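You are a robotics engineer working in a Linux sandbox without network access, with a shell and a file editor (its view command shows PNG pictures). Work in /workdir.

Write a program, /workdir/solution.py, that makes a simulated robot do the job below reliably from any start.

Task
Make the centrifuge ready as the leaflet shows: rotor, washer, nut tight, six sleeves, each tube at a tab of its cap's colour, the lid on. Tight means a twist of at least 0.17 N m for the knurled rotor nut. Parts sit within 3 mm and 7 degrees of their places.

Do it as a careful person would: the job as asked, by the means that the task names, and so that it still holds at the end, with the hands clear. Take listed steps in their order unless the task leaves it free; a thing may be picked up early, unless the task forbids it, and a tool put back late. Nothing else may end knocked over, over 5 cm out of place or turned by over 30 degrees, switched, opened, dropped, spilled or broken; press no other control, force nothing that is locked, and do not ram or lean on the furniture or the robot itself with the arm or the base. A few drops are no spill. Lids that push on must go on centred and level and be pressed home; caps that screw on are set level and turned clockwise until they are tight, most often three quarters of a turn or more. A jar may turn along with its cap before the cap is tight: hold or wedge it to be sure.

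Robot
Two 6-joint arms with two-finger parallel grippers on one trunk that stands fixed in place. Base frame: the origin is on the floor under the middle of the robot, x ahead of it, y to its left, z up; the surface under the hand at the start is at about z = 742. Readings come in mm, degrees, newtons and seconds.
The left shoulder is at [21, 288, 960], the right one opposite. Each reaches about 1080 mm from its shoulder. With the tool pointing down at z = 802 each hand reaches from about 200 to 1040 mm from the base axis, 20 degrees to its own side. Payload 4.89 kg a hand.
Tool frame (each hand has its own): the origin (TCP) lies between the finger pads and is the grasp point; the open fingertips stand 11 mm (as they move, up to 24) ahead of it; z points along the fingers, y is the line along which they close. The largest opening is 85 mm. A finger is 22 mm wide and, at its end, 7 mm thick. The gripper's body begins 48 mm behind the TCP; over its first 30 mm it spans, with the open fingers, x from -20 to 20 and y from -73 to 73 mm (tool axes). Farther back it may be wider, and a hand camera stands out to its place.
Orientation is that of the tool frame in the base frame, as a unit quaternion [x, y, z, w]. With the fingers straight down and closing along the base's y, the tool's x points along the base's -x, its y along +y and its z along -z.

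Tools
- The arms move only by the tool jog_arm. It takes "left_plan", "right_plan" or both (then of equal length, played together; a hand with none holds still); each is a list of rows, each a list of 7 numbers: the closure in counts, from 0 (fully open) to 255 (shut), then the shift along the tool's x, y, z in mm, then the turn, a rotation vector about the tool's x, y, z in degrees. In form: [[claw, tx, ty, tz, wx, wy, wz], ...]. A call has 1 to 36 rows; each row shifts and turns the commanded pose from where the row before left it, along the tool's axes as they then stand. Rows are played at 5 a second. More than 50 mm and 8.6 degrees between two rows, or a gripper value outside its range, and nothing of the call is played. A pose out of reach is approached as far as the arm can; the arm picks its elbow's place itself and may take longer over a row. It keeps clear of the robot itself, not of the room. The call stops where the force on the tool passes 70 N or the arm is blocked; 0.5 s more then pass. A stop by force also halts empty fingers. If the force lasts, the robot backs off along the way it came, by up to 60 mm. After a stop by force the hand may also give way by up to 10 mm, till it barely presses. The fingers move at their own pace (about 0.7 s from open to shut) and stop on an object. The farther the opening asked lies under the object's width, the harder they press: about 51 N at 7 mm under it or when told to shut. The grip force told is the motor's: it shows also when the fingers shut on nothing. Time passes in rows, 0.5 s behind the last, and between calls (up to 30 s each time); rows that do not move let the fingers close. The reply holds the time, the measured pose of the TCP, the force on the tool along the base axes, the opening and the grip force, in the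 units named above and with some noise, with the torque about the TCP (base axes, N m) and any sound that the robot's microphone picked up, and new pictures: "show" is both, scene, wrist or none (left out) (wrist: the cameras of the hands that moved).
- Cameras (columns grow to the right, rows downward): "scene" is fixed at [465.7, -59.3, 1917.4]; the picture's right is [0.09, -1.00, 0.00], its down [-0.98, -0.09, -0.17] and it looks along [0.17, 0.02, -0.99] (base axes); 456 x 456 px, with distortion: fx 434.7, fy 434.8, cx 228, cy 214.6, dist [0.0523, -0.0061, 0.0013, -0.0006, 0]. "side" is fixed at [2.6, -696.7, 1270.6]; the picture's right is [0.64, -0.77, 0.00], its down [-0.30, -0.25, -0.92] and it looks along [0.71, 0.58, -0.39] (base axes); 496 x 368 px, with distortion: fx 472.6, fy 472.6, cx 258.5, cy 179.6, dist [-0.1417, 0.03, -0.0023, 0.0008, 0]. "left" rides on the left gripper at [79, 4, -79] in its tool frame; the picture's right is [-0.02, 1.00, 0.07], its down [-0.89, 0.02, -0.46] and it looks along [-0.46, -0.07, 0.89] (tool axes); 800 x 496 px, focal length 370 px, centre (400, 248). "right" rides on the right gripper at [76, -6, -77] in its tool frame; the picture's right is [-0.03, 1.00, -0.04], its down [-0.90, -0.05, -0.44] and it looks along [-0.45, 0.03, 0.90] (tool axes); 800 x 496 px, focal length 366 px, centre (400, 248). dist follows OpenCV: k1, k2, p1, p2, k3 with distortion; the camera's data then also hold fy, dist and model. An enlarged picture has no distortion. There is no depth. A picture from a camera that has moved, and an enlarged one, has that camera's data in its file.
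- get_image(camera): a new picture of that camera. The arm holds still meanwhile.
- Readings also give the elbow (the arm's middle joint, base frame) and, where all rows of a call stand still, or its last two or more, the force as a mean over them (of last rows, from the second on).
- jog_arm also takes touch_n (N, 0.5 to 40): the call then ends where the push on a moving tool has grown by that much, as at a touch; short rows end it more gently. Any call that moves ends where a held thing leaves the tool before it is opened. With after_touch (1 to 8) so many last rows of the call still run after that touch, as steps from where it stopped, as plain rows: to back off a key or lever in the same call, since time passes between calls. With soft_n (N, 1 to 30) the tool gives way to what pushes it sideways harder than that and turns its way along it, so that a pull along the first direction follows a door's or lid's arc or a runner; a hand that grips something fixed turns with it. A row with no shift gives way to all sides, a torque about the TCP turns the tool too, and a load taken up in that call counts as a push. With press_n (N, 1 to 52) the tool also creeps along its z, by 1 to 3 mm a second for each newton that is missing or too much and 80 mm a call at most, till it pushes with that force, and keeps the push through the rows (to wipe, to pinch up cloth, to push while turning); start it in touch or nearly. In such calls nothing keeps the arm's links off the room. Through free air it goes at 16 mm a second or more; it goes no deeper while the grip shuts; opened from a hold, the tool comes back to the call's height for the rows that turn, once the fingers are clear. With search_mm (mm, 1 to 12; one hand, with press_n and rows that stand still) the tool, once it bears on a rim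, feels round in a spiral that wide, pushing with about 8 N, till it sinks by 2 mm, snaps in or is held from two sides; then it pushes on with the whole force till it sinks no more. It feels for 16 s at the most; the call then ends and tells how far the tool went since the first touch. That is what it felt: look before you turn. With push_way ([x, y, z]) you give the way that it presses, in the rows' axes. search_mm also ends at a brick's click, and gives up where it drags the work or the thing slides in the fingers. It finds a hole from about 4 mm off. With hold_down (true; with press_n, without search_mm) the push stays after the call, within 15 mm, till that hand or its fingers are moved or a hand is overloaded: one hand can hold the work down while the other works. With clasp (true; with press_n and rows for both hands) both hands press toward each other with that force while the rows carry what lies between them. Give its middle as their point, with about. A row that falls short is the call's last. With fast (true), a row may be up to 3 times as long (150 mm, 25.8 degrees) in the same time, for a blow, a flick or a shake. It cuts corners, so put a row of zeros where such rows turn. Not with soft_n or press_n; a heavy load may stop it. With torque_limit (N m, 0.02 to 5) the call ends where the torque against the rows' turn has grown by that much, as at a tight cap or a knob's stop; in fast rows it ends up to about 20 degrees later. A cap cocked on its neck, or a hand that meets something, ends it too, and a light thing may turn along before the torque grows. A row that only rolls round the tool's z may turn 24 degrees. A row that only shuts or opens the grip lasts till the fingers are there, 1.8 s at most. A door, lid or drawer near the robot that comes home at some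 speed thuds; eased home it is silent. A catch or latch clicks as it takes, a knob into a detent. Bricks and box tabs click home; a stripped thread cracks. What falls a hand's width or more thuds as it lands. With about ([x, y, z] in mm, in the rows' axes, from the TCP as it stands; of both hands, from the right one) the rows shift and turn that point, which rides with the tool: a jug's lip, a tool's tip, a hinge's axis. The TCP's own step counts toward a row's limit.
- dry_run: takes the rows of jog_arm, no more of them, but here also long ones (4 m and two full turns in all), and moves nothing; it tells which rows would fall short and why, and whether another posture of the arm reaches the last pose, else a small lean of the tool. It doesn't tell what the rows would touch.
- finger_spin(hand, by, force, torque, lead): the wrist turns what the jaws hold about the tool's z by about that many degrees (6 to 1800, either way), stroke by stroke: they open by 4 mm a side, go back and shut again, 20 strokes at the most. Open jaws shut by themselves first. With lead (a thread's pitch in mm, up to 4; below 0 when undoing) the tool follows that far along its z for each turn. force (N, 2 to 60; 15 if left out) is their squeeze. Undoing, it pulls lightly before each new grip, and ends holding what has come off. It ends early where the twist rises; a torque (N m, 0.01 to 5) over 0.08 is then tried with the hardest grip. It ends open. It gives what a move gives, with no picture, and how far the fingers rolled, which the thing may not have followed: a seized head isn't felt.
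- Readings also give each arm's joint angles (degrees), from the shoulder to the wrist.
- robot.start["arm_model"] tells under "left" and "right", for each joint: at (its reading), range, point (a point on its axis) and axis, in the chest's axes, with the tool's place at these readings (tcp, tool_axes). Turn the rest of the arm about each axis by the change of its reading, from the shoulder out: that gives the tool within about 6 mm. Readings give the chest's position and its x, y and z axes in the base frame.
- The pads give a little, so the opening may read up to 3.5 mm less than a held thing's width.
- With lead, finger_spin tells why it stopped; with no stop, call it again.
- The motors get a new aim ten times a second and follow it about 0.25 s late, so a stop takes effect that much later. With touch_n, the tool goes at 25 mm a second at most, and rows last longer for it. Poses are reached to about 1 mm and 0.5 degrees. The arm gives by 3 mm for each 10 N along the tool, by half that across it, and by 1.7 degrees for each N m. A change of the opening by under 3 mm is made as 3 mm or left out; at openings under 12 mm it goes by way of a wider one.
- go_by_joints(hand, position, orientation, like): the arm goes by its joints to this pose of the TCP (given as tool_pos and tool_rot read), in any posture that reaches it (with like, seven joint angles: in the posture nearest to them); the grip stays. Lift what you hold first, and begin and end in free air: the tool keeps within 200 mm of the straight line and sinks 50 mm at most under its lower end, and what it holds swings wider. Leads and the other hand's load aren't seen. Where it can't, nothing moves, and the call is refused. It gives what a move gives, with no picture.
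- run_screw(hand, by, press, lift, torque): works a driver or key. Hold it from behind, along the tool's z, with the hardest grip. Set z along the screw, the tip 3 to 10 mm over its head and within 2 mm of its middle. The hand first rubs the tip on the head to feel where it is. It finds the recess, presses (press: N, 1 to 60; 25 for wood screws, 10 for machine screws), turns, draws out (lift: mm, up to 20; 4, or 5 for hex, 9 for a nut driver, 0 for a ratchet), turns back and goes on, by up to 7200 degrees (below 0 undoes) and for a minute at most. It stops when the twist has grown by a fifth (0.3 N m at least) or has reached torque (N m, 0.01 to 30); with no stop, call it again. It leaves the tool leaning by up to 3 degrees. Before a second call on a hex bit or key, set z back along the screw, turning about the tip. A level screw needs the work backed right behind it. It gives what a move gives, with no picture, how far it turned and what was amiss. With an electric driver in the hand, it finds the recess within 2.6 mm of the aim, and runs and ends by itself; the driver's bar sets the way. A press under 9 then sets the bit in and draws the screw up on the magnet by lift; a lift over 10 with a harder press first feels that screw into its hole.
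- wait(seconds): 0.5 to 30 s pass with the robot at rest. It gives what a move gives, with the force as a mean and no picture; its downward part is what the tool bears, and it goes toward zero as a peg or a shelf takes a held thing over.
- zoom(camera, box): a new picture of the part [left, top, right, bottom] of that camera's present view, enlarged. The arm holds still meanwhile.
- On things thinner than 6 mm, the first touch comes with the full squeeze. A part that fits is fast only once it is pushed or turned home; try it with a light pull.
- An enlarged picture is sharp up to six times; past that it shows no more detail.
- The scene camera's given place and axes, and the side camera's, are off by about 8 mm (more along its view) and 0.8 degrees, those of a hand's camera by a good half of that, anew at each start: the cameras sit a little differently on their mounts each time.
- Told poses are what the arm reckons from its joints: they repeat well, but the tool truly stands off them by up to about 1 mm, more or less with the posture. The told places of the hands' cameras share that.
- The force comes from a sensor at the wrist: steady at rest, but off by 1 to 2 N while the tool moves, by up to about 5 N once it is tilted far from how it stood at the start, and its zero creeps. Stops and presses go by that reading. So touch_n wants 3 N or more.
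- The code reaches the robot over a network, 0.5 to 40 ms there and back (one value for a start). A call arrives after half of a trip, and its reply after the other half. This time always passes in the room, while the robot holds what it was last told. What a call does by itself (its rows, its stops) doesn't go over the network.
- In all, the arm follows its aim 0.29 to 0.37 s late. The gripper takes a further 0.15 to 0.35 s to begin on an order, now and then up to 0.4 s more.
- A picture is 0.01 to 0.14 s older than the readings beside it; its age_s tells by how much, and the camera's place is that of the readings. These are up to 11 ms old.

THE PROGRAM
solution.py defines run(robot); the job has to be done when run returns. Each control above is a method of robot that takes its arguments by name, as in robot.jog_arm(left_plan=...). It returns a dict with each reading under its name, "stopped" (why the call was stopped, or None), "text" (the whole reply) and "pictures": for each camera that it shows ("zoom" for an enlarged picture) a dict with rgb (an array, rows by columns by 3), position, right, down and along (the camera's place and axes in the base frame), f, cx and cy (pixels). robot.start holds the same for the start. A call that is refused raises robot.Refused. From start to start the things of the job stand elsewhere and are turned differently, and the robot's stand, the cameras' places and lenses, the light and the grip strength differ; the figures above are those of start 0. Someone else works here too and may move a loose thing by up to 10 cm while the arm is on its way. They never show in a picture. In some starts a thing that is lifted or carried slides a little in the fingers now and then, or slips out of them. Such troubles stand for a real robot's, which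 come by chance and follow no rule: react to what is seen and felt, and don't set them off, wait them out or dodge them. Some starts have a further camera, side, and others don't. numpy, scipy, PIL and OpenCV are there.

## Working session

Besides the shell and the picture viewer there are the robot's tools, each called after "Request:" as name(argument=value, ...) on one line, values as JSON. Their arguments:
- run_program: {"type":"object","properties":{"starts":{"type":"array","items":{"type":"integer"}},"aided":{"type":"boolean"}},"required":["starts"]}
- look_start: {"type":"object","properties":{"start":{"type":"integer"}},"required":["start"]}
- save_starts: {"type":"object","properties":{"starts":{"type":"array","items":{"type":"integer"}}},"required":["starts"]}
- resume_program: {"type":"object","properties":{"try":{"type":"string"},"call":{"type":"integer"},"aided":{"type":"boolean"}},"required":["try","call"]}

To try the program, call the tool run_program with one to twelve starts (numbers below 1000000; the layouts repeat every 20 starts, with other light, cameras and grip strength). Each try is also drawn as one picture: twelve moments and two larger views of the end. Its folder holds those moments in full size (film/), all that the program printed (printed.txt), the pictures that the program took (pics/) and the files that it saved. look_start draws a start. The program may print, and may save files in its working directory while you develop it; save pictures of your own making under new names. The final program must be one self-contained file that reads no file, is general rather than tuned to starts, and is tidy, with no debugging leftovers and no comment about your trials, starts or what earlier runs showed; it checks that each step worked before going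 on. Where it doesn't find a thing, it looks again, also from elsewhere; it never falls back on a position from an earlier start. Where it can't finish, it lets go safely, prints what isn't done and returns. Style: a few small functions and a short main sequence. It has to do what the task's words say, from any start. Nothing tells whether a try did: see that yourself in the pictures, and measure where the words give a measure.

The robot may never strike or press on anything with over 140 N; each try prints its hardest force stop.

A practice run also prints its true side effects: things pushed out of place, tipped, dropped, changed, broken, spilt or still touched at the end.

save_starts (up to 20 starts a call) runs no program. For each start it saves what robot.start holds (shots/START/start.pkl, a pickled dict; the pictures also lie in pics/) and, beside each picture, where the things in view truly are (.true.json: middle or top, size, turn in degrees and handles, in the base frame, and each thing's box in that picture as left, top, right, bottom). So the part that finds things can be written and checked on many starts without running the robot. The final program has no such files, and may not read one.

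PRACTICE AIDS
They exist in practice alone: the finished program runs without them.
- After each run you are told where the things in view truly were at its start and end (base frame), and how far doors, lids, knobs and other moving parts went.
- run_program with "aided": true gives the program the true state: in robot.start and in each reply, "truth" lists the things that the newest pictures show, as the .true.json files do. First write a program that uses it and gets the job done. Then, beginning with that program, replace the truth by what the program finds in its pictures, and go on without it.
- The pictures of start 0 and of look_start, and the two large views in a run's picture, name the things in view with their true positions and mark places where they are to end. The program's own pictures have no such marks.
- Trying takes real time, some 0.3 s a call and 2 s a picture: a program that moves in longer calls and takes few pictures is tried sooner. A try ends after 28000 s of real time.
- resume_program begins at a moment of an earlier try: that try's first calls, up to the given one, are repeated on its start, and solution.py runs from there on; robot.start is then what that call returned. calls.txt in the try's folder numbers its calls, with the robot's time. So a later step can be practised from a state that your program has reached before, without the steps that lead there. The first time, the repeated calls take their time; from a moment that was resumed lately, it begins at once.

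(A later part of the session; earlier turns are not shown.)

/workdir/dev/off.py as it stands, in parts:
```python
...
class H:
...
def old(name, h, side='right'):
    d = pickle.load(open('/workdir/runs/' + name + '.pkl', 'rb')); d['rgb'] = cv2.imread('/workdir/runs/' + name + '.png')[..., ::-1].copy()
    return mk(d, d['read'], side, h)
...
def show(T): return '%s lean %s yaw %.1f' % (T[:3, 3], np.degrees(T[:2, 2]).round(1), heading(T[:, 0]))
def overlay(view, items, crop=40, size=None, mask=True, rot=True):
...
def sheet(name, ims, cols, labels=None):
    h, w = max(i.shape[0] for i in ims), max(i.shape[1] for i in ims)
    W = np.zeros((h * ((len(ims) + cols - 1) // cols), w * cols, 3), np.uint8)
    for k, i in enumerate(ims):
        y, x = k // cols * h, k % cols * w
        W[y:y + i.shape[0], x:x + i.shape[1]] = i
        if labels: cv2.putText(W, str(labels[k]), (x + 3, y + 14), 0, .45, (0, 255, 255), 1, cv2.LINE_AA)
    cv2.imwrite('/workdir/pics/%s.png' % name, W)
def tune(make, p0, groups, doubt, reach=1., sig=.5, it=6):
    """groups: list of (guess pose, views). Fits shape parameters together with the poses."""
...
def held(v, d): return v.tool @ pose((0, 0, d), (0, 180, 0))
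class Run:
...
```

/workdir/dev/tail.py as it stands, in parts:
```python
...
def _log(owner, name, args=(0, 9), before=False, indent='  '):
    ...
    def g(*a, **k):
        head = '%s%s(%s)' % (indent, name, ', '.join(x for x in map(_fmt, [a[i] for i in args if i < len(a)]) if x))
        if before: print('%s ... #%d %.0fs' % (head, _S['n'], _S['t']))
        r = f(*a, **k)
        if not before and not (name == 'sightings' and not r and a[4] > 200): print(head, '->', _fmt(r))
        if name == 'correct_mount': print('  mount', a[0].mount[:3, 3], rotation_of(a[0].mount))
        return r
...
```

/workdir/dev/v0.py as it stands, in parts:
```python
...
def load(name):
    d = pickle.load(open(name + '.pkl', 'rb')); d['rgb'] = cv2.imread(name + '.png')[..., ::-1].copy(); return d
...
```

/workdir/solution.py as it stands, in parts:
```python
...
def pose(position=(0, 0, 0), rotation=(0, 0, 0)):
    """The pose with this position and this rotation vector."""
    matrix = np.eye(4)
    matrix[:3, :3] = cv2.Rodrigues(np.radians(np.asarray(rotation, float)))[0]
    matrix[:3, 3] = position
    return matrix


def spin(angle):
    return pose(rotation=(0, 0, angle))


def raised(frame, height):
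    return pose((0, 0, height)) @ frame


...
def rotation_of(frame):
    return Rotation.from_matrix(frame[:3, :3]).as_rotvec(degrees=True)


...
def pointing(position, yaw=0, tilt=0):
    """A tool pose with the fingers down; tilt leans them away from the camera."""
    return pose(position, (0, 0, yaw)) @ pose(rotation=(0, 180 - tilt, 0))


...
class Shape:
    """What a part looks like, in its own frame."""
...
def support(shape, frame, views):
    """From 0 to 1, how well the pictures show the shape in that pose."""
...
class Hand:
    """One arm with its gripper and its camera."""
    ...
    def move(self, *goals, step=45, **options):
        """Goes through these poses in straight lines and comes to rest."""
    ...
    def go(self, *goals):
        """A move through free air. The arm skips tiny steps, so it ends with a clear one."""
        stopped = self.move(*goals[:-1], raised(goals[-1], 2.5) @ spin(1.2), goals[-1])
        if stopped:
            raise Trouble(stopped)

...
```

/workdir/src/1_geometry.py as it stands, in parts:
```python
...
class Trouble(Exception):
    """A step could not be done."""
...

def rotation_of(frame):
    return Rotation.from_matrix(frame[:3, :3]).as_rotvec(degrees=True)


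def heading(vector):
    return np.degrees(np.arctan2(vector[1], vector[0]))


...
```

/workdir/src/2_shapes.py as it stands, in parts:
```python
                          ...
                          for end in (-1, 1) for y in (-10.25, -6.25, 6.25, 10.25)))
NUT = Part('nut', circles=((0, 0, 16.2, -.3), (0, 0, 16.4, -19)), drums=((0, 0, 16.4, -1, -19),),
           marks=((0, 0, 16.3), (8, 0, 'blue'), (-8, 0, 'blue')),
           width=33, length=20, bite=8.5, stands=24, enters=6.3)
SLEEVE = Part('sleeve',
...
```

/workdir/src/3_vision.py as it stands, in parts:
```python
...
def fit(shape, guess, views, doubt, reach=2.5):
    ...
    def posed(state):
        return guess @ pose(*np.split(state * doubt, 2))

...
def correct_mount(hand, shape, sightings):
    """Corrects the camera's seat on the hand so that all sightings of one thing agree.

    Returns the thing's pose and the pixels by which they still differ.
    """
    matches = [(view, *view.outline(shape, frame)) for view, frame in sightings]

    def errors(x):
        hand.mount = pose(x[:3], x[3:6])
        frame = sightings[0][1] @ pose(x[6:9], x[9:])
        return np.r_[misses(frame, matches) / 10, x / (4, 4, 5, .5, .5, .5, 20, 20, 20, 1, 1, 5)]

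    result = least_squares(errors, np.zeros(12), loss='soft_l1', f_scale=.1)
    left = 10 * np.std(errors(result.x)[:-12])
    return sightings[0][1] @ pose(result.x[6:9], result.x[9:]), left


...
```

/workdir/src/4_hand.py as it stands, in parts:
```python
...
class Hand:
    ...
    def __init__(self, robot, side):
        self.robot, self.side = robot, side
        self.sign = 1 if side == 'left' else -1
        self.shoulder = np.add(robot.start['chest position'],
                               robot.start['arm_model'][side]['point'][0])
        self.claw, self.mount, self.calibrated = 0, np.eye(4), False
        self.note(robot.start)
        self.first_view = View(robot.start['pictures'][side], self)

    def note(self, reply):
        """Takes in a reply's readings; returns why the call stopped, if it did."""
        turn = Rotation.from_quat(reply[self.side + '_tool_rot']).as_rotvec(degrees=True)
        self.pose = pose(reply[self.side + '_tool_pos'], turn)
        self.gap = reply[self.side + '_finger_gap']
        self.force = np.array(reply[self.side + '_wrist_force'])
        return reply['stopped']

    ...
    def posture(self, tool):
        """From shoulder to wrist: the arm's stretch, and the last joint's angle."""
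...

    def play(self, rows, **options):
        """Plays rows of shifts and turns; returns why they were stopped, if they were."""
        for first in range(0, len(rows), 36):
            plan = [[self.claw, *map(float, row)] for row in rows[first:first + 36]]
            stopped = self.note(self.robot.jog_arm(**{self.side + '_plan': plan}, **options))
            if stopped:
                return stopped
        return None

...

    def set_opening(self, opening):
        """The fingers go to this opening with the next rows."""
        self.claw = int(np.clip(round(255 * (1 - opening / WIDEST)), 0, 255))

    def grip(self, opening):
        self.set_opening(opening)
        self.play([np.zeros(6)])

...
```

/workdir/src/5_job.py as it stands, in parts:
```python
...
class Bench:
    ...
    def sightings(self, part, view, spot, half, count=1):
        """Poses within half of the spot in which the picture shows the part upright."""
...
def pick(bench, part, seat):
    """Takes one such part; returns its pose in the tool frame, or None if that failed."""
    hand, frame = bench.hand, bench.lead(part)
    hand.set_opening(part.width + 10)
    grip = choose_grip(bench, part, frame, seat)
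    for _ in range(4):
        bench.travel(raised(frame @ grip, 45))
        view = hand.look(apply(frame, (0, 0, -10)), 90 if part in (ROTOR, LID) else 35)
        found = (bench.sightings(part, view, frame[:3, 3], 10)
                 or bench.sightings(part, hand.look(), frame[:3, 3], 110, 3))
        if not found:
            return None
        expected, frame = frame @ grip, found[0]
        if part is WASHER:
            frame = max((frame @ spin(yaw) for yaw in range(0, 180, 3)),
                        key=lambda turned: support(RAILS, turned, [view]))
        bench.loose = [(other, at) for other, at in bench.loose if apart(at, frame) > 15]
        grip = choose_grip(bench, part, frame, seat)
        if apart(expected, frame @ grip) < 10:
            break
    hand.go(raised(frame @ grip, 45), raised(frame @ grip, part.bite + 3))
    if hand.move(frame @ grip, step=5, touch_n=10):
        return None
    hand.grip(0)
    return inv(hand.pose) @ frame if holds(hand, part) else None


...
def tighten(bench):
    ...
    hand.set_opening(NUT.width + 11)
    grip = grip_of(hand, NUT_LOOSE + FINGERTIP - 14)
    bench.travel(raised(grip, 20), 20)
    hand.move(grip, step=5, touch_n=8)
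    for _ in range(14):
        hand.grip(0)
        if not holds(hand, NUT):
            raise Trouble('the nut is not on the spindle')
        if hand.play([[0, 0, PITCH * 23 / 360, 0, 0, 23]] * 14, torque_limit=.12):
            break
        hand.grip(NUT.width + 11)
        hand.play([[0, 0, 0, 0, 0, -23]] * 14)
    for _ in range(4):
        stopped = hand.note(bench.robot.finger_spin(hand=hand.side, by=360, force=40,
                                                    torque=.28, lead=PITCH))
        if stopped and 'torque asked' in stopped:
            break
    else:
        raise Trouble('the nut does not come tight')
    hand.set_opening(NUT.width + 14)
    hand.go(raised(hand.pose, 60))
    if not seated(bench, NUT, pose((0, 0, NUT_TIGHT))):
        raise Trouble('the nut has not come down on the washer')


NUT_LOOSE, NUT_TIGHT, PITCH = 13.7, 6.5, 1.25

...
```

View /workdir/pics/a.png

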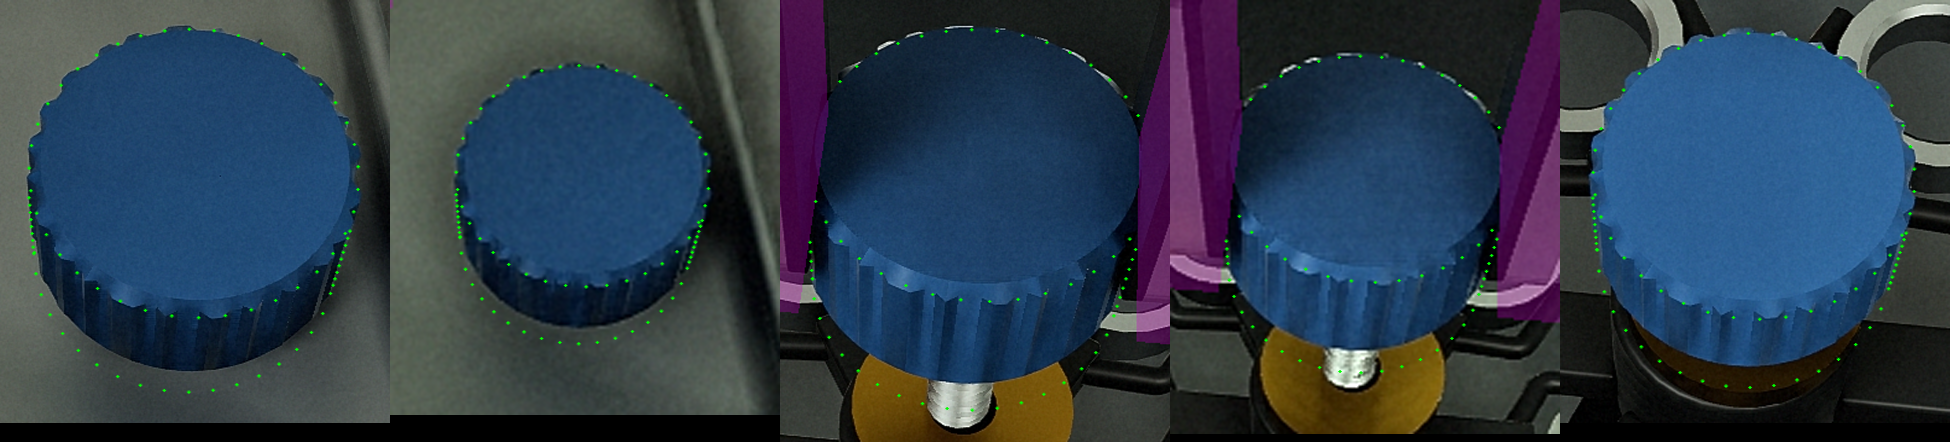

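```bash
cd /workdir && cat > dev/t5.py <<'E'
exec(open('/workdir/dev/off.py').read())
R = Run('008'); h = H(); c = np.load('dev/c0.npy'); h.mount = pose(c[:3], c[3:6])
O = lambda *n: [old(x, h) for x in n]
hv = O('005_start0/nhover_zoom')
G = [(pose((746,-446.7,765.5)), [R(55), R(26), R(28), R(56)]), (pose((772.6,-41.9,926)), [R(62)]), (pose((772.5,-43,907.5)), [R(67)]),
     (pose((745.2,-448.1,765.3)), O('004_start0/nlook_zoom', '003_start0/lownut_zoom', '002_start0/nut_zoom')), (held(hv[0], 15.5), hv), (pose((772.35,-45.05,900.5)), O('005_start0/ndone_zoom', '005_start0/ntight_zoom'))]
m = lambda rt, rb, zb, rd: Shape('n', circles=((0,0,rt,0),(0,0,rb,zb)), drums=((0,0,rd,-1.5,zb+.5),))
p, F = tune(m, [15, 16, -14.5, 16], G, [1, 1, 1, .3, .3, 0], reach=2, it=9)
ims = []
for (g, vs), f in zip(G, F): print(show(f), round(support(m(*p), f, vs[:1]), 2)); ims.append(overlay(vs[0], [(m(*p), f)], size=(280, 330), crop=25))
ims.append(overlay(G[3][1][1], [(m(*p), F[3])], size=(280, 330), crop=25))
sheet('a', ims, 7)
E
python dev/t5.py
cat src/1* src/2* src/3* src/4* > solution.py; cat >> solution.py <<'E'
np.set_printoptions(precision=2, suppress=True, linewidth=200)
def run(robot):
    h = Hand(robot, 'right'); l = Hand(robot, 'left'); rng = np.random.default_rng(0)
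    l.go(pointing((430, 520, 1080)))
    aim = h.pose
    for mode in 'plain', 'flush', 'bigflush', 'plain':
        E = []
        for k in range(10):
            goal = pointing((750, -60, 980) + rng.normal(0, 1, 3) * (1, 1, 8), 10) @ pose(rotation=rng.normal(0, .3, 3))
            h.pose = aim
            h.move(*{'plain': [], 'flush': [raised(goal, 2.5) @ spin(1.2)], 'bigflush': [raised(goal, 8) @ spin(5)]}[mode], goal)
            aim = goal; E.append(np.r_[(h.pose - goal)[:3, 3], rotation_of(h.pose @ inv(goal))])
        E = np.array(E); print(mode, 'mean', E.mean(0), 'sd', E.std(0))
        print('  rx', E[:, 3], 'y', E[:, 1])
E
```

```text
params [ 15.05  16.01 -15.13  16.25] +- [0.02 0.06 0.14 0.03]
[ 745.77 -446.55  766.61] lean [ 0.1 -0. ] yaw 0.0 0.64
[771.36 -41.7  927.49] lean [-0.1 -0.1] yaw -0.0 0.57
[772.24 -42.86 908.8 ] lean [ 0.1 -0. ] yaw 0.0 0.64
[ 745.24 -448.35  765.58] lean [0.1 0. ] yaw -0.0 0.72
[772.43 -45.16 922.84] lean [0.3 0. ] yaw 170.0 0.73
[772.22 -44.92 900.88] lean [ 0.  -0.1] yaw 0.0 0.68
```

View /workdir/pics/a.png

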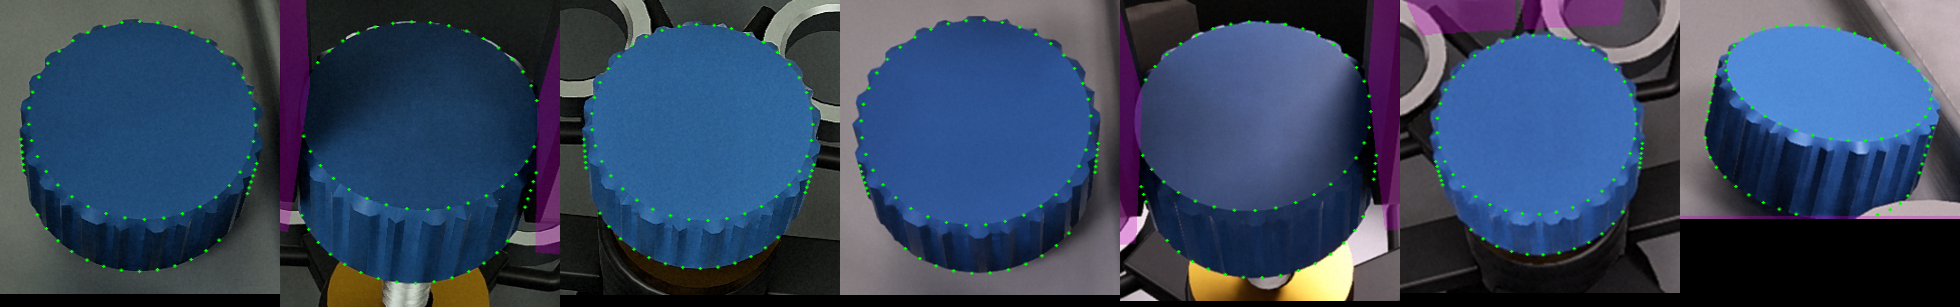

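Request:
run_program(starts=[20], aided=true)

```text
start 20: the program ran to its end; ended at 53 s after 41 calls; force stops 0; side effects: none; picture: runs/009_start20/film.png
truly, at the start (base frame, mm): benchtop centrifuge middle [765.0, -45.0, 818.0], turned -78.0 degrees; six-armed rotor middle [783.0, -300.0, 761.0], turned -116.0 degrees; rotor washer middle [832.0, -430.0, 757.0], turned -93.0 degrees; tube sleeve middle [657.0, -244.0, 780.0], turned 109.0 degrees; red-capped sample tube middle [608.0, -287.0, 790.0], turned 178.0 degrees; tube sleeve middle [656.0, -287.0, 780.0], turned -67.0 degrees; yellow-capped sample tube middle [606.0, -373.0, 790.0], turned 133.0 degrees; tube sleeve middle [656.0, -330.0, 780.0], turned 2.0 degrees; purple-capped sample tube middle [608.0, -244.0, 790.0], turned 155.0 degrees; tube sleeve middle [655.0, -373.0, 780.0], turned -45.0 degrees; red-capped sample tube middle [605.0, -459.0, 790.0], turned 36.0 degrees; tube sleeve middle [655.0, -416.0, 780.0], turned 173.0 degrees; yellow-capped sample tube middle [607.0, -330.0, 790.0], turned 33.0 degrees; tube sleeve middle [654.0, -459.0, 780.0], turned 73.0 degrees; purple-capped sample tube middle [606.0, -416.0, 790.0], turned -85.0 degrees; domed centrifuge lid middle [708.0, 308.0, 784.0], turned -90.0 degrees
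truly, at the end (base frame, mm): benchtop centrifuge middle [765.0, -45.0, 818.0], turned -78.0 degrees; six-armed rotor middle [783.0, -300.0, 761.0], turned -116.0 degrees; rotor washer middle [832.0, -430.0, 757.0], turned -93.0 degrees; tube sleeve middle [657.0, -244.0, 780.0], turned 109.0 degrees; red-capped sample tube middle [608.0, -287.0, 790.0], turned 178.0 degrees; tube sleeve middle [656.0, -287.0, 780.0], turned -67.0 degrees; yellow-capped sample tube middle [606.0, -373.0, 790.0], turned 133.0 degrees; tube sleeve middle [656.0, -330.0, 780.0], turned 2.0 degrees; purple-capped sample tube middle [608.0, -244.0, 790.0], turned 155.0 degrees; tube sleeve middle [655.0, -373.0, 780.0], turned -45.0 degrees; red-capped sample tube middle [605.0, -459.0, 790.0], turned 36.0 degrees; tube sleeve middle [655.0, -416.0, 780.0], turned 173.0 degrees; yellow-capped sample tube middle [607.0, -330.0, 790.0], turned 33.0 degrees; tube sleeve middle [654.0, -459.0, 780.0], turned 73.0 degrees; purple-capped sample tube middle [606.0, -416.0, 790.0], turned -85.0 degrees; domed centrifuge lid middle [708.0, 308.0, 784.0], turned -90.0 degrees
plain mean [-0.5   0.27 -0.26  0.    0.17  0.05] sd [0.27 0.2  0.34 0.13 0.12 0.19]
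  rx [ 0.12 -0.29 -0.12  0.03  0.06  0.14 -0.08  0.05  0.08  0.06] y [ 0.53  0.35  0.52 -0.14  0.21  0.01  0.33  0.32  0.28  0.3 ]
flush mean [-0.42  0.53 -0.29 -0.03  0.29  0.19] sd [0.19 0.23 0.26 0.12 0.12 0.08]
  rx [ 0.05 -0.1   0.02  0.14  0.   -0.13 -0.31  0.04 -0.01 -0.02] y [0.47 0.18 0.42 0.3  0.67 0.73 0.89 0.57 0.81 0.26]
bigflush mean [-0.33  0.4  -0.21  0.01  0.24 -0.  ] sd [0.19 0.38 0.18 0.1  0.19 0.1 ]
  rx [ 0.04  0.1  -0.14  0.11  0.01 -0.07 -0.02  0.21 -0.1   0.  ] y [ 0.56  0.04  0.38 -0.03  0.76  1.02  0.01 -0.06  0.88  0.45]
plain mean [-0.09  0.25 -0.31  0.18  0.08  0.05] sd [0.2  0.29 0.28 0.11 0.12 0.15]
  rx [0.03 0.25 0.22 0.34 0.08 0.28 0.33 0.2  0.05 0.08] y [ 0.44  0.51  0.45  0.31 -0.22  0.29  0.66 -0.08 -0.2   0.28]
```

```bash
cd /workdir && python - <<'E'
s = open('src/4_hand.py').read()
a = s.index("    def play("); b = s.index("    def set_opening")
s = s[:a] + '''    def play(self, frames, **options):
        """Goes through these poses, one to a row; returns why it stopped, if it did."""
        for first in range(0, len(frames), 36):
            plan = []
            for frame in frames[first:first + 36]:
                row = change(self.aim, frame).round(1)
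                self.aim = changed(self.aim, row)
                plan.append([self.claw, *row.tolist()])
            stopped = self.note(self.robot.jog_arm(**{self.side + '_plan': plan}, **options))
            off = change(self.aim, self.pose)
            self.aim = changed(self.aim, off * (1 if stopped or norm(off) > 1.5 else .25))
            if stopped:
                return stopped
        return None

    def move(self, *goals, step=45, **options):
        """Goes through these poses in straight lines and comes to rest."""
        frames = [self.aim]
        for goal in goals:
            start = frames[-1]
            roll = self.posture(goal)[1] - self.posture(start)[1]
            swing = change(start, goal @ spin(-roll))[3:]
            shift = (goal - start)[:3, 3]
            count = np.ceil(max(norm(shift) / step, norm(swing + (0, 0, roll)) / 8) - 1e-6)
            frames += [pose(t * shift) @ start @ pose(rotation=t * swing) @ spin(t * roll)
                       for t in np.arange(1, count + 1) / count]
        return self.play(frames[1:] + frames[-1:], **options)

    def go(self, *goals):
        """A move through free air."""
        stopped = self.move(*goals)
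        if stopped:
            raise Trouble(stopped)

''' + s[b:]
s = s.replace("self.play([np.zeros(6)])", "self.play([self.aim])").replace("        self.first_view =", "        self.aim = self.pose             # the commanded pose\n        self.first_view =")
open('src/4_hand.py', 'w').write(s)
s = open('src/1_geometry.py').read()
a = s.index("def rotation_of"); b = s.index("def heading")
s = s[:a] + '''def change(start, end):
    """The shift and the rotation vector, in start's own axes, that lead to end."""
    step = inv(start) @ end
    return np.r_[step[:3, 3], Rotation.from_matrix(step[:3, :3]).as_rotvec(degrees=True)]


def changed(frame, step):
    return frame @ pose(step[:3], step[3:])


''' + s[b:]
open('src/1_geometry.py', 'w').write(s)
s = open('src/3_vision.py').read()
s = s.replace("guess @ pose(*np.split(state * doubt, 2))", "changed(guess, state * doubt)").replace("sightings[0][1] @ pose(x[6:9], x[9:])", "changed(sightings[0][1], x[6:])").replace("sightings[0][1] @ pose(result.x[6:9], result.x[9:])", "changed(sightings[0][1], result.x[6:])")
open('src/3_vision.py', 'w').write(s)
s = open('src/5_job.py').read()
a = s.index("        if hand.play([[0, 0, PITCH"); b = s.index("    for _ in range(4):\n        stopped")
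s = s[:a] + '''        if hand.play([grip @ pose((0, 0, PITCH * a / 360), (0, 0, a)) for a in STROKE],
                     torque_limit=.12):
            break
        hand.grip(NUT.width + 11)
        grip = raised(grip, -PITCH * STROKE[-1] / 360)
        hand.play([grip @ spin(a) for a in STROKE[::-1]])
''' + s[b:]
s = s.replace("    hand.set_opening(NUT.width + 14)", "    hand.aim = hand.pose\n    hand.set_opening(NUT.width + 14)")
s = s.replace("NUT_LOOSE, NUT_TIGHT, PITCH = 13.7, 6.5, 1.25", "NUT_LOOSE, NUT_TIGHT, PITCH = 14.5, 7.2, 1.25\nSTROKE = range(0, 323, 23)")
open('src/5_job.py', 'w').write(s)
s = open('src/2_shapes.py').read()
s = s.replace("circles=((0, 0, 16.2, -.3), (0, 0, 16.4, -19)), drums=((0, 0, 16.4, -1, -19),)", "circles=((0, 0, 15.05, 0), (0, 0, 16.05, -15)), drums=((0, 0, 16.2, -1.5, -14.5),)").replace("stands=24, enters=6.3", "stands=24.2, enters=5.5")
open('src/2_shapes.py', 'w').write(s)
E
sed -i 's/rotation_of(a\[0\].mount)/change(np.eye(4), a[0].mount)[3:]/' dev/tail.py; dev/build.sh
```

```text
971 solution.py
```

Request:
run_program(starts=[20,23])

```text
start 20: the program ran to its end; ended at 263 s after 84 calls; force stops 0; side effects: spin nut is still touched; picture: runs/010_start20/film.png
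truly, at the start (base frame, mm): benchtop centrifuge middle [765.0, -45.0, 818.0], turned -78.0 degrees; six-armed rotor middle [783.0, -300.0, 761.0], turned -116.0 degrees; rotor washer middle [832.0, -430.0, 757.0], turned -93.0 degrees; tube sleeve middle [657.0, -244.0, 780.0], turned 109.0 degrees; red-capped sample tube middle [608.0, -287.0, 790.0], turned 178.0 degrees; tube sleeve middle [656.0, -287.0, 780.0], turned -67.0 degrees; yellow-capped sample tube middle [606.0, -373.0, 790.0], turned 133.0 degrees; tube sleeve middle [656.0, -330.0, 780.0], turned 2.0 degrees; purple-capped sample tube middle [608.0, -244.0, 790.0], turned 155.0 degrees; tube sleeve middle [655.0, -373.0, 780.0], turned -45.0 degrees; red-capped sample tube middle [605.0, -459.0, 790.0], turned 36.0 degrees; tube sleeve middle [655.0, -416.0, 780.0], turned 173.0 degrees; yellow-capped sample tube middle [607.0, -330.0, 790.0], turned 33.0 degrees; tube sleeve middle [654.0, -459.0, 780.0], turned 73.0 degrees; purple-capped sample tube middle [606.0, -416.0, 790.0], turned -85.0 degrees; domed centrifuge lid middle [708.0, 308.0, 784.0], turned -90.0 degrees
truly, at the end (base frame, mm): benchtop centrifuge middle [765.0, -45.0, 818.0], turned -90.0 degrees; six-armed rotor middle [772.0, -45.0, 861.0], turned 89.0 degrees; rotor washer middle [772.0, -46.0, 878.0], turned -74.0 degrees; tube sleeve middle [657.0, -244.0, 780.0], turned 109.0 degrees; red-capped sample tube middle [608.0, -287.0, 790.0], turned 178.0 degrees; tube sleeve middle [656.0, -287.0, 780.0], turned -67.0 degrees; yellow-capped sample tube middle [606.0, -373.0, 790.0], turned 133.0 degrees; tube sleeve middle [656.0, -330.0, 780.0], turned 2.0 degrees; purple-capped sample tube middle [608.0, -244.0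, 790.0], turned 155.0 degrees; tube sleeve middle [655.0, -373.0, 780.0], turned -45.0 degrees; red-capped sample tube middle [605.0, -459.0, 790.0], turned 36.0 degrees; tube sleeve middle [655.0, -416.0, 780.0], turned 173.0 degrees; yellow-capped sample tube middle [607.0, -330.0, 790.0], turned 33.0 degrees; tube sleeve middle [654.0, -459.0, 780.0], turned 73.0 degrees; purple-capped sample tube middle [606.0, -416.0, 790.0], turned -85.0 degrees; domed centrifuge lid middle [708.0, 308.0, 784.0], turned -90.0 degrees
] T[-0.03, -0.11, -0.02] gap 47.3 j7 23.0 ['fingers rolled: 360.0', 'strokes: 3']
    #80 191s r 0 {'hand': 'right', 'by': 360, 'force': 40, 'torque': 0.28, 'lead': 1.25} [772.  -43.5 915. ] l[0.6 0.3] y-4.5 F[-0.9, 0.7, 1.0] T[-0.09, -0.12, 0.0] gap 47.3 j7 22.9 ['fingers rolled: 360.0', 'strokes: 4']
    #81 224s r 0 {'hand': 'right', 'by': 360, 'force': 40, 'torque': 0.28, 'lead': 1.25} [771.9 -43.2 914.1] l[1.2 0.9] y-4.5 F[-0.6, 0.0, 0.7] T[0.0, -0.1, 0.0] gap 47.3 j7 22.9 ['fingers rolled: 360.0', 'strokes: 4']
    #82 258s r 0 {'hand': 'right', 'by': 360, 'force': 40, 'torque': 0.28, 'lead': 1.25} [772.2 -43.6 912.8] l[1.2 0.8] y-4.5 F[-0.7, -0.4, -0.1] T[0.07, -0.09, -0.01] gap 46.8 j7 22.9 ['fingers rolled: 360.0', 'strokes: 4']
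Stopped: the nut does not come tight. Not done: tightening the nut, sleeve, sleeve, sleeve, sleeve, sleeve, sleeve, red tube, yellow tube, purple tube, red tube, yellow tube, purple tube, lid
    #83 263s r 36  [773.1 -44.3 918. ] l[0.2 0. ] y-155.6 F[-3.4, -0.6, -28.0] T[0.08, -0.1, 1.01] gap 31.9 j7 173.8 ['right hand out of reach, approached as far as the arm can: row 21 (row 21: joint 6 at its end (1 is at the shoulder); short by 1.0 mm and 8.0 degrees)']
Traceback (most recent call last):
  File "solution.py", line 968, in run
    try: _run(_R(robot))
         ~~~~^^^^^^^^^^^
  File "solution.py", line 917, in run
    bench.park(bench.hand)
    ~~~~~~~~~~^^^^^^^^^^^^
  File "solution.py", line 583, in park
    hand.go(self.lifted(hand.pose), pointing((430, 520 * hand.sign, self.height + 330)))
    ~~~~~~~^^^^^^^^^^^^^^^^^^^^^^^^^^^^^^^^^^^^^^^^^^^^^^^^^^^^^^^^^^^^^^^^^^^^^^^^^^^^^
  File "solution.py", line 508, in go
    stopped = self.move(*goals)
  File "solution.py", line 504, in move
    return self.play(frames[1:] + frames[-1:], **options)
           ~~~~~~~~~^^^^^^^^^^^^^^^^^^^^^^^^^^^^^^^^^^^^^
  File "solution.py", line 486, in play
    stopped = self.note(self.robot.jog_arm(**{self.side + '_plan': plan}, **options))
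                        ~~~~~~~~~~~~~~~~~~^^^^^^^^^^^^^^^^^^^^^^^^^^^^^^^^^^^^^^^^^^
  File "solution.py", line 939, in call
    rep = getattr(s.r, name)(**kw); _S['n'] += 1; _S['t'] = rep.get('time_s', _S['t'])
Refused: row 1 steps farther than a row can; nothing moved

END calls 83 sim 263 real 349 cpu 7

start 23: the program ran to its end; ended at 288 s after 91 calls; force stops 0; side effects: spin nut is still touched; spin nut was turned back after it was tightened; picture: runs/010_start23/film.png
truly, at the start (base frame, mm): benchtop centrifuge middle [789.0, 131.0, 824.0], turned -81.0 degrees; six-armed rotor middle [842.0, -160.0, 767.0], turned 159.0 degrees; rotor washer middle [883.0, -273.0, 762.0], turned 89.0 degrees; tube sleeve middle [709.0, -91.0, 786.0], turned 11.0 degrees; red-capped sample tube middle [657.0, -131.0, 796.0], turned 150.0 degrees; tube sleeve middle [706.0, -134.0, 786.0], turned 4.0 degrees; yellow-capped sample tube middle [655.0, -174.0, 796.0], turned 111.0 degrees; tube sleeve middle [704.0, -177.0, 786.0], turned 11.0 degrees; purple-capped sample tube middle [649.0, -303.0, 796.0], turned 19.0 degrees; tube sleeve middle [702.0, -220.0, 786.0], turned -58.0 degrees; red-capped sample tube middle [660.0, -88.0, 796.0], turned -71.0 degrees; tube sleeve middle [700.0, -263.0, 786.0], turned 74.0 degrees; yellow-capped sample tube middle [651.0, -260.0, 796.0], turned 106.0 degrees; tube sleeve middle [698.0, -306.0, 786.0], turned -106.0 degrees; purple-capped sample tube middle [653.0, -217.0, 796.0], turned -109.0 degrees; domed centrifuge lid middle [691.0, 437.0, 790.0], turned -64.0 degrees
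truly, at the end (base frame, mm): benchtop centrifuge middle [791.0, 133.0, 825.0], turned -80.0 degrees; six-armed rotor middle [797.0, 134.0, 868.0], turned 99.0 degrees; rotor washer middle [797.0, 134.0, 885.0], turned 116.0 degrees; tube sleeve middle [709.0, -91.0, 786.0], turned 11.0 degrees; red-capped sample tube middle [657.0, -131.0, 796.0], turned 150.0 degrees; tube sleeve middle [706.0, -134.0, 786.0], turned 4.0 degrees; yellow-capped sample tube middle [655.0, -174.0, 796.0], turned 111.0 degrees; tube sleeve middle [704.0, -177.0, 786.0], turned 11.0 degrees; purple-capped sample tube middle [649.0, -303.0, 796.0], turned 19.0 degrees; tube sleeve middle [702.0, -220.0, 786.0], turned -58.0 degrees; red-capped sample tube middle [660.0, -88.0, 796.0], turned -71.0 degrees; tube sleeve middle [700.0, -263.0, 786.0], turned 74.0 degrees; yellow-capped sample tube middle [651.0, -260.0, 796.0], turned 106.0 degrees; tube sleeve middle [698.0, -306.0, 786.0], turned -106.0 degrees; purple-capped sample tube middle [653.0, -217.0, 796.0], turned -109.0 degrees; domed centrifuge lid middle [691.0, 437.0, 790.0], turned -64.0 degrees
03, 0.01, -0.02] gap 47.7 j7 21.1 ['fingers rolled: 360.0', 'strokes: 4']
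    #87 215s l 0 {'hand': 'left', 'by': 360, 'force': 40, 'torque': 0.28, 'lead': 1.25} [795.4 132.4 921.2] l[-0.4  0.9] y9.3 F[-0.2, -0.4, 0.0] T[0.07, -0.04, -0.02] gap 47.7 j7 20.7 ['fingers rolled: 360.0', 'strokes: 4']
    #88 249s l 0 {'hand': 'left', 'by': 360, 'force': 40, 'torque': 0.28, 'lead': 1.25} [795.5 132.7 920. ] l[-0.8  1.3] y9.3 F[0.0, -0.2, -0.9] T[0.04, 0.01, -0.03] gap 47.7 j7 20.5 ['fingers rolled: 360.0', 'strokes: 4']
    #89 283s l 0 {'hand': 'left', 'by': 360, 'force': 40, 'torque': 0.28, 'lead': 1.25} [795.2 132.5 918.8] l[-0.8  1.3] y9.6 F[-0.2, 0.4, -0.4] T[-0.04, -0.03, -0.01] gap 47.7 j7 20.8 ['fingers rolled: 360.0', 'strokes: 4']
Stopped: the nut does not come tight. Not done: tightening the nut, sleeve, sleeve, sleeve, sleeve, sleeve, sleeve, red tube, yellow tube, purple tube, red tube, yellow tube, purple tube, lid
    #90 288s l 36  [796.8 134.3 921.5] l[-0.7  0.2] y164.0 F[-0.3, -0.4, -28.6] T[0.27, -0.26, -0.06] gap 30.9 j7 175.4 ['left hand out of reach, approached as far as the arm can: row 21 (row 21: joint 6 at its end (1 is at the shoulder); short by 1.0 mm and 8.0 degrees)']
Traceback (most recent call last):
  File "solution.py", line 968, in run
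    try: _run(_R(robot))
         ~~~~^^^^^^^^^^^
  File "solution.py", line 917, in run
    bench.park(bench.hand)
    ~~~~~~~~~~^^^^^^^^^^^^
  File "solution.py", line 583, in park
    hand.go(self.lifted(hand.pose), pointing((430, 520 * hand.sign, self.height + 330)))
    ~~~~~~~^^^^^^^^^^^^^^^^^^^^^^^^^^^^^^^^^^^^^^^^^^^^^^^^^^^^^^^^^^^^^^^^^^^^^^^^^^^^^
  File "solution.py", line 508, in go
    stopped = self.move(*goals)
  File "solution.py", line 504, in move
    return self.play(frames[1:] + frames[-1:], **options)
           ~~~~~~~~~^^^^^^^^^^^^^^^^^^^^^^^^^^^^^^^^^^^^^
  File "solution.py", line 486, in play
    stopped = self.note(self.robot.jog_arm(**{self.side + '_plan': plan}, **options))
                        ~~~~~~~~~~~~~~~~~~^^^^^^^^^^^^^^^^^^^^^^^^^^^^^^^^^^^^^^^^^^
  File "solution.py", line 939, in call
    rep = getattr(s.r, name)(**kw); _S['n'] += 1; _S['t'] = rep.get('time_s', _S['t'])
Refused: row 1 steps farther than a row can; nothing moved

END calls 90 sim 288 real 378 cpu 8
```

```bash
cd /workdir && ls && cat src/1_geometry.py src/2_shapes.py
```

```text
dev
pics
runs
shots
solution.py
src
start0
tab.py
"""Makes the benchtop centrifuge ready: rotor, washer, nut, sleeves, tubes, lid.

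Lengths are in mm and angles in degrees. A pose is a 4 x 4 matrix in the base
frame. A part's own frame has its origin in the middle of its top, with z up.
"""
from dataclasses import dataclass, replace
from functools import cached_property
from itertools import product

import cv2
import numpy as np
from numpy.linalg import inv, norm
from scipy.optimize import least_squares
from scipy.spatial.transform import Rotation


class Trouble(Exception):
    """A step could not be done."""


# ---------------------------------------------------------------- geometry

def pose(position=(0, 0, 0), rotation=(0, 0, 0)):
    """The pose with this position and this rotation vector."""
    matrix = np.eye(4)
    matrix[:3, :3] = cv2.Rodrigues(np.radians(np.asarray(rotation, float)))[0]
    matrix[:3, 3] = position
    return matrix


def spin(angle):
    return pose(rotation=(0, 0, angle))


def raised(frame, height):
    return pose((0, 0, height)) @ frame


def apply(frame, points):
    return np.asarray(points, float) @ frame[:3, :3].T + frame[:3, 3]


def change(start, end):
    """The shift and the rotation vector, in start's own axes, that lead to end."""
    step = inv(start) @ end
    return np.r_[step[:3, 3], Rotation.from_matrix(step[:3, :3]).as_rotvec(degrees=True)]


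def changed(frame, step):
    return frame @ pose(step[:3], step[3:])


def heading(vector):
    return np.degrees(np.arctan2(vector[1], vector[0]))


def lean_of(frame):
    """The angle between a frame's z axis and the vertical, up or down."""
    return np.degrees(np.arccos(min(1, abs(frame[2, 2]))))


def apart(one, other):
    """The level distance between two poses."""
    return norm(one[:2, 3] - other[:2, 3])


def polar(radius, angle):
    return radius * np.cos(np.radians(angle)), radius * np.sin(np.radians(angle))


def pointing(position, yaw=0, tilt=0):
    """A tool pose with the fingers down; tilt leans them away from the camera."""
    return pose(position, (0, 0, yaw)) @ pose(rotation=(0, 180 - tilt, 0))


# ------------------------------------------------------------------ shapes

@dataclass(frozen=True)
class Shape:
    """What a part looks like, in its own frame."""
    name: str
    circles: tuple = ()      # sharp round edges: (x, y, radius, z)
    drums: tuple = ()        # solid cylinders: (x, y, radius, top, bottom)
    lines: tuple = ()        # straight edges: (start, end, outward normals)
    marks: tuple = ()        # to find it by: (x, y, a radius or a colour) ...
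    mark_z: float = 0        # ... all at this height
    pixel: float = 1         # the resolution that suits the marks
    yaws: tuple = (0,)       # the turns in which it looks different

    def outline(self, eye):
        """Points on the edges that show from eye, and the edges' directions."""
        points, ways = [], []
        for x, y, radius, z in self.circles:
            angles = np.linspace(0, 360, int(10 * radius ** .5), endpoint=False)
            flat = np.stack([*polar(1, angles), 0 * angles], 1)
            points.append((x, y, z) + radius * flat)
            ways.append(np.cross((0, 0, 1), flat))
        straight = [(a, b) for a, b, normals in self.lines
                    if max(np.dot(normals, eye - a)) > 0]
        for x, y, radius, top, bottom in self.drums:
            level = eye[:2] - (x, y)
            if norm(level) > 1.5 * radius:
                spread = np.degrees(np.arccos(radius / norm(level)))
                for angle in heading(level) - spread, heading(level) + spread:
                    side = np.add((x, y), polar(radius, angle))
                    straight.append(((*side, top), (*side, bottom)))
        for a, b in straight:
            way = np.subtract(b, a)
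            shares = np.linspace(.15, .85, int(np.clip(norm(way) / 2, 2, 10)))
            points.append(a + shares[:, None] * way)
            ways.append(np.tile(way / norm(way), (len(shares), 1)))
        points, ways = np.concatenate(points), np.concatenate(ways)
        shown = ~self.hides(points, eye)
        return points[shown], ways[shown]

    def hides(self, points, eye):
        """Which of these points lie behind a drum as seen from eye."""
        ray = eye - points
        hidden = np.zeros(len(points), bool)
        for x, y, radius, top, bottom in self.drums:
            ends = (np.array([[top - .3], [bottom + .3]]) - points[:, 2]) / ray[:, 2]
            first, last = ends.min(0).clip(0, 1), ends.max(0).clip(0, 1)
            start, way = points[:, :2] - (x, y), ray[:, :2]
            nearest = np.clip(-(start * way).sum(1) / (way * way).sum(1), first, last)
            miss = norm(start + nearest[:, None] * way, axis=1)
            hidden |= (last > first) & (miss < radius - .1)
        return hidden


@dataclass(frozen=True)
class Part(Shape):
    """A shape that is to be carried."""
    width: float = 0         # between the fingers
    length: float = 0
    bite: float = 0          # how far the fingers reach below its top
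    stands: float = 0        # its top's height over the bench while it waits
    enters: float = 0        # how far it sinks from first touch to its seat
    slack: float = 2         # how far short of its seat it may be let go
    turns: tuple = tuple(range(0, 360, 15))     # the turns in which it fits


def box_edges(x, y, top, bottom):
    """The edges of an upright box that stands on something."""
    corners = [(x, y), (-x, y), (-x, -y), (x, -y)]
    faces = [(0, 1, 0), (-1, 0, 0), (0, -1, 0), (1, 0, 0)]
    edges = []
    for k in range(4):
        a, b = corners[k - 1], corners[k]
        edges += [((*a, top), (*b, top), (faces[k - 1], (0, 0, 1))),
                  ((*a, bottom), (*b, bottom), (faces[k - 1],)),
                  ((*b, top), (*b, bottom), (faces[k - 1], faces[k]))]
    return tuple(edges)


HUES = {'red': 4, 'brass': 37, 'yellow': 47, 'blue': 214, 'purple': 276}
TABS = ('red', 'yellow', 'purple') * 2
RINGS = tuple(polar(50, 60 * k) for k in range(6))

# The centrifuge's frame has its origin at the spindle's tip and x along the key.
KEY = (5.85, 3.88, -19.8, -48)           # half length, half width, top, bottom
BOWL = Part('centrifuge', circles=((0, 0, 120.6, -25.25), (0, 0, 135.8, -15.75)),
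            marks=((0, 0, 120.6),), mark_z=-25.25, pixel=2.5, stands=152)
SPINDLE = Shape('spindle', circles=((0, 0, 3, 0), (0, 0, 9.8, -48.4)),
                drums=((0, 0, 4, -2, -13), (0, 0, 3.5, -13, -19)),
                lines=box_edges(*KEY))
ROTOR = Part('rotor', circles=tuple((*ring, r, -18) for ring in RINGS for r in (14.65, 11.1)),
             drums=((0, 0, 15, 0, -18),),
             marks=tuple((*ring, r) for ring in RINGS for r in (14.65, 10.7))
             + tuple((*polar(69.7, 60 * k), tab) for k, tab in enumerate(TABS)),
             mark_z=-18, pixel=1.5, yaws=tuple(range(0, 180, 3)),
             width=30, length=30, bite=15, stands=34, enters=48, turns=(0, 180))
WASHER = Part('washer', circles=((0, 0, 14, 0), (0, 0, 14, -5), (0, 0, 4.3, 0)),
              drums=((0, 0, 14, 0, -5),),
              marks=((0, 0, 14), (0, 0, 4.3), (9, 0, 'brass'), (-9, 0, 'brass')),
              width=28, length=5, bite=8, stands=17, enters=18, slack=7)
RAILS = Shape('rails', drums=WASHER.drums,
              lines=tuple(((12 * end, y, -5), (20 * end, y, -5), ((0, 0, 1),))
                          for end in (-1, 1) for y in (-10.25, -6.25, 6.25, 10.25)))
NUT = Part('nut', circles=((0, 0, 15.05, 0), (0, 0, 16.05, -15)), drums=((0, 0, 16.2, -1.5, -14.5),),
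           marks=((0, 0, 16.3), (8, 0, 'blue'), (-8, 0, 'blue')),
           width=33, length=20, bite=8.5, stands=24.2, enters=5.5)
SLEEVE = Part('sleeve',
              circles=((0, 0, 11.8, 0), (0, 0, 8.23, 0), (0, 0, 12.48, -14), (0, 0, 9.2, -65.5)),
              drums=((0, 0, 12.48, -.7, -14), (0, 0, 9.42, -14, -64.5)),
              marks=((0, 0, 12), (0, 0, 8.2)),
              width=25, length=68, bite=11.5, stands=72, enters=54)
TUBES = {colour: Part(colour + ' tube',
                      circles=((0, 0, 7.75, -.3), (0, 0, 7.8, -17.4), (0, 0, 5.6, -84.6)),
                      drums=((0, 0, 7.85, -1, -17.4), (0, 0, 6.35, -17.4, -82)),
                      marks=((0, 0, 7.8), (0, 0, colour)),
                      width=16, length=88, bite=15, stands=92, enters=58) for colour in TABS}
LID = Part('lid', circles=((0, 0, 128, -80), (0, 0, 15.5, -1.5)), drums=((0, 0, 17, -4, -20),),
           marks=((0, 0, 128),), mark_z=-80, pixel=2.5,
           width=34, length=84, bite=18, stands=84, enters=10)
LOOSE = (ROTOR, WASHER, NUT, SLEEVE, *TUBES.values(), LID)
```

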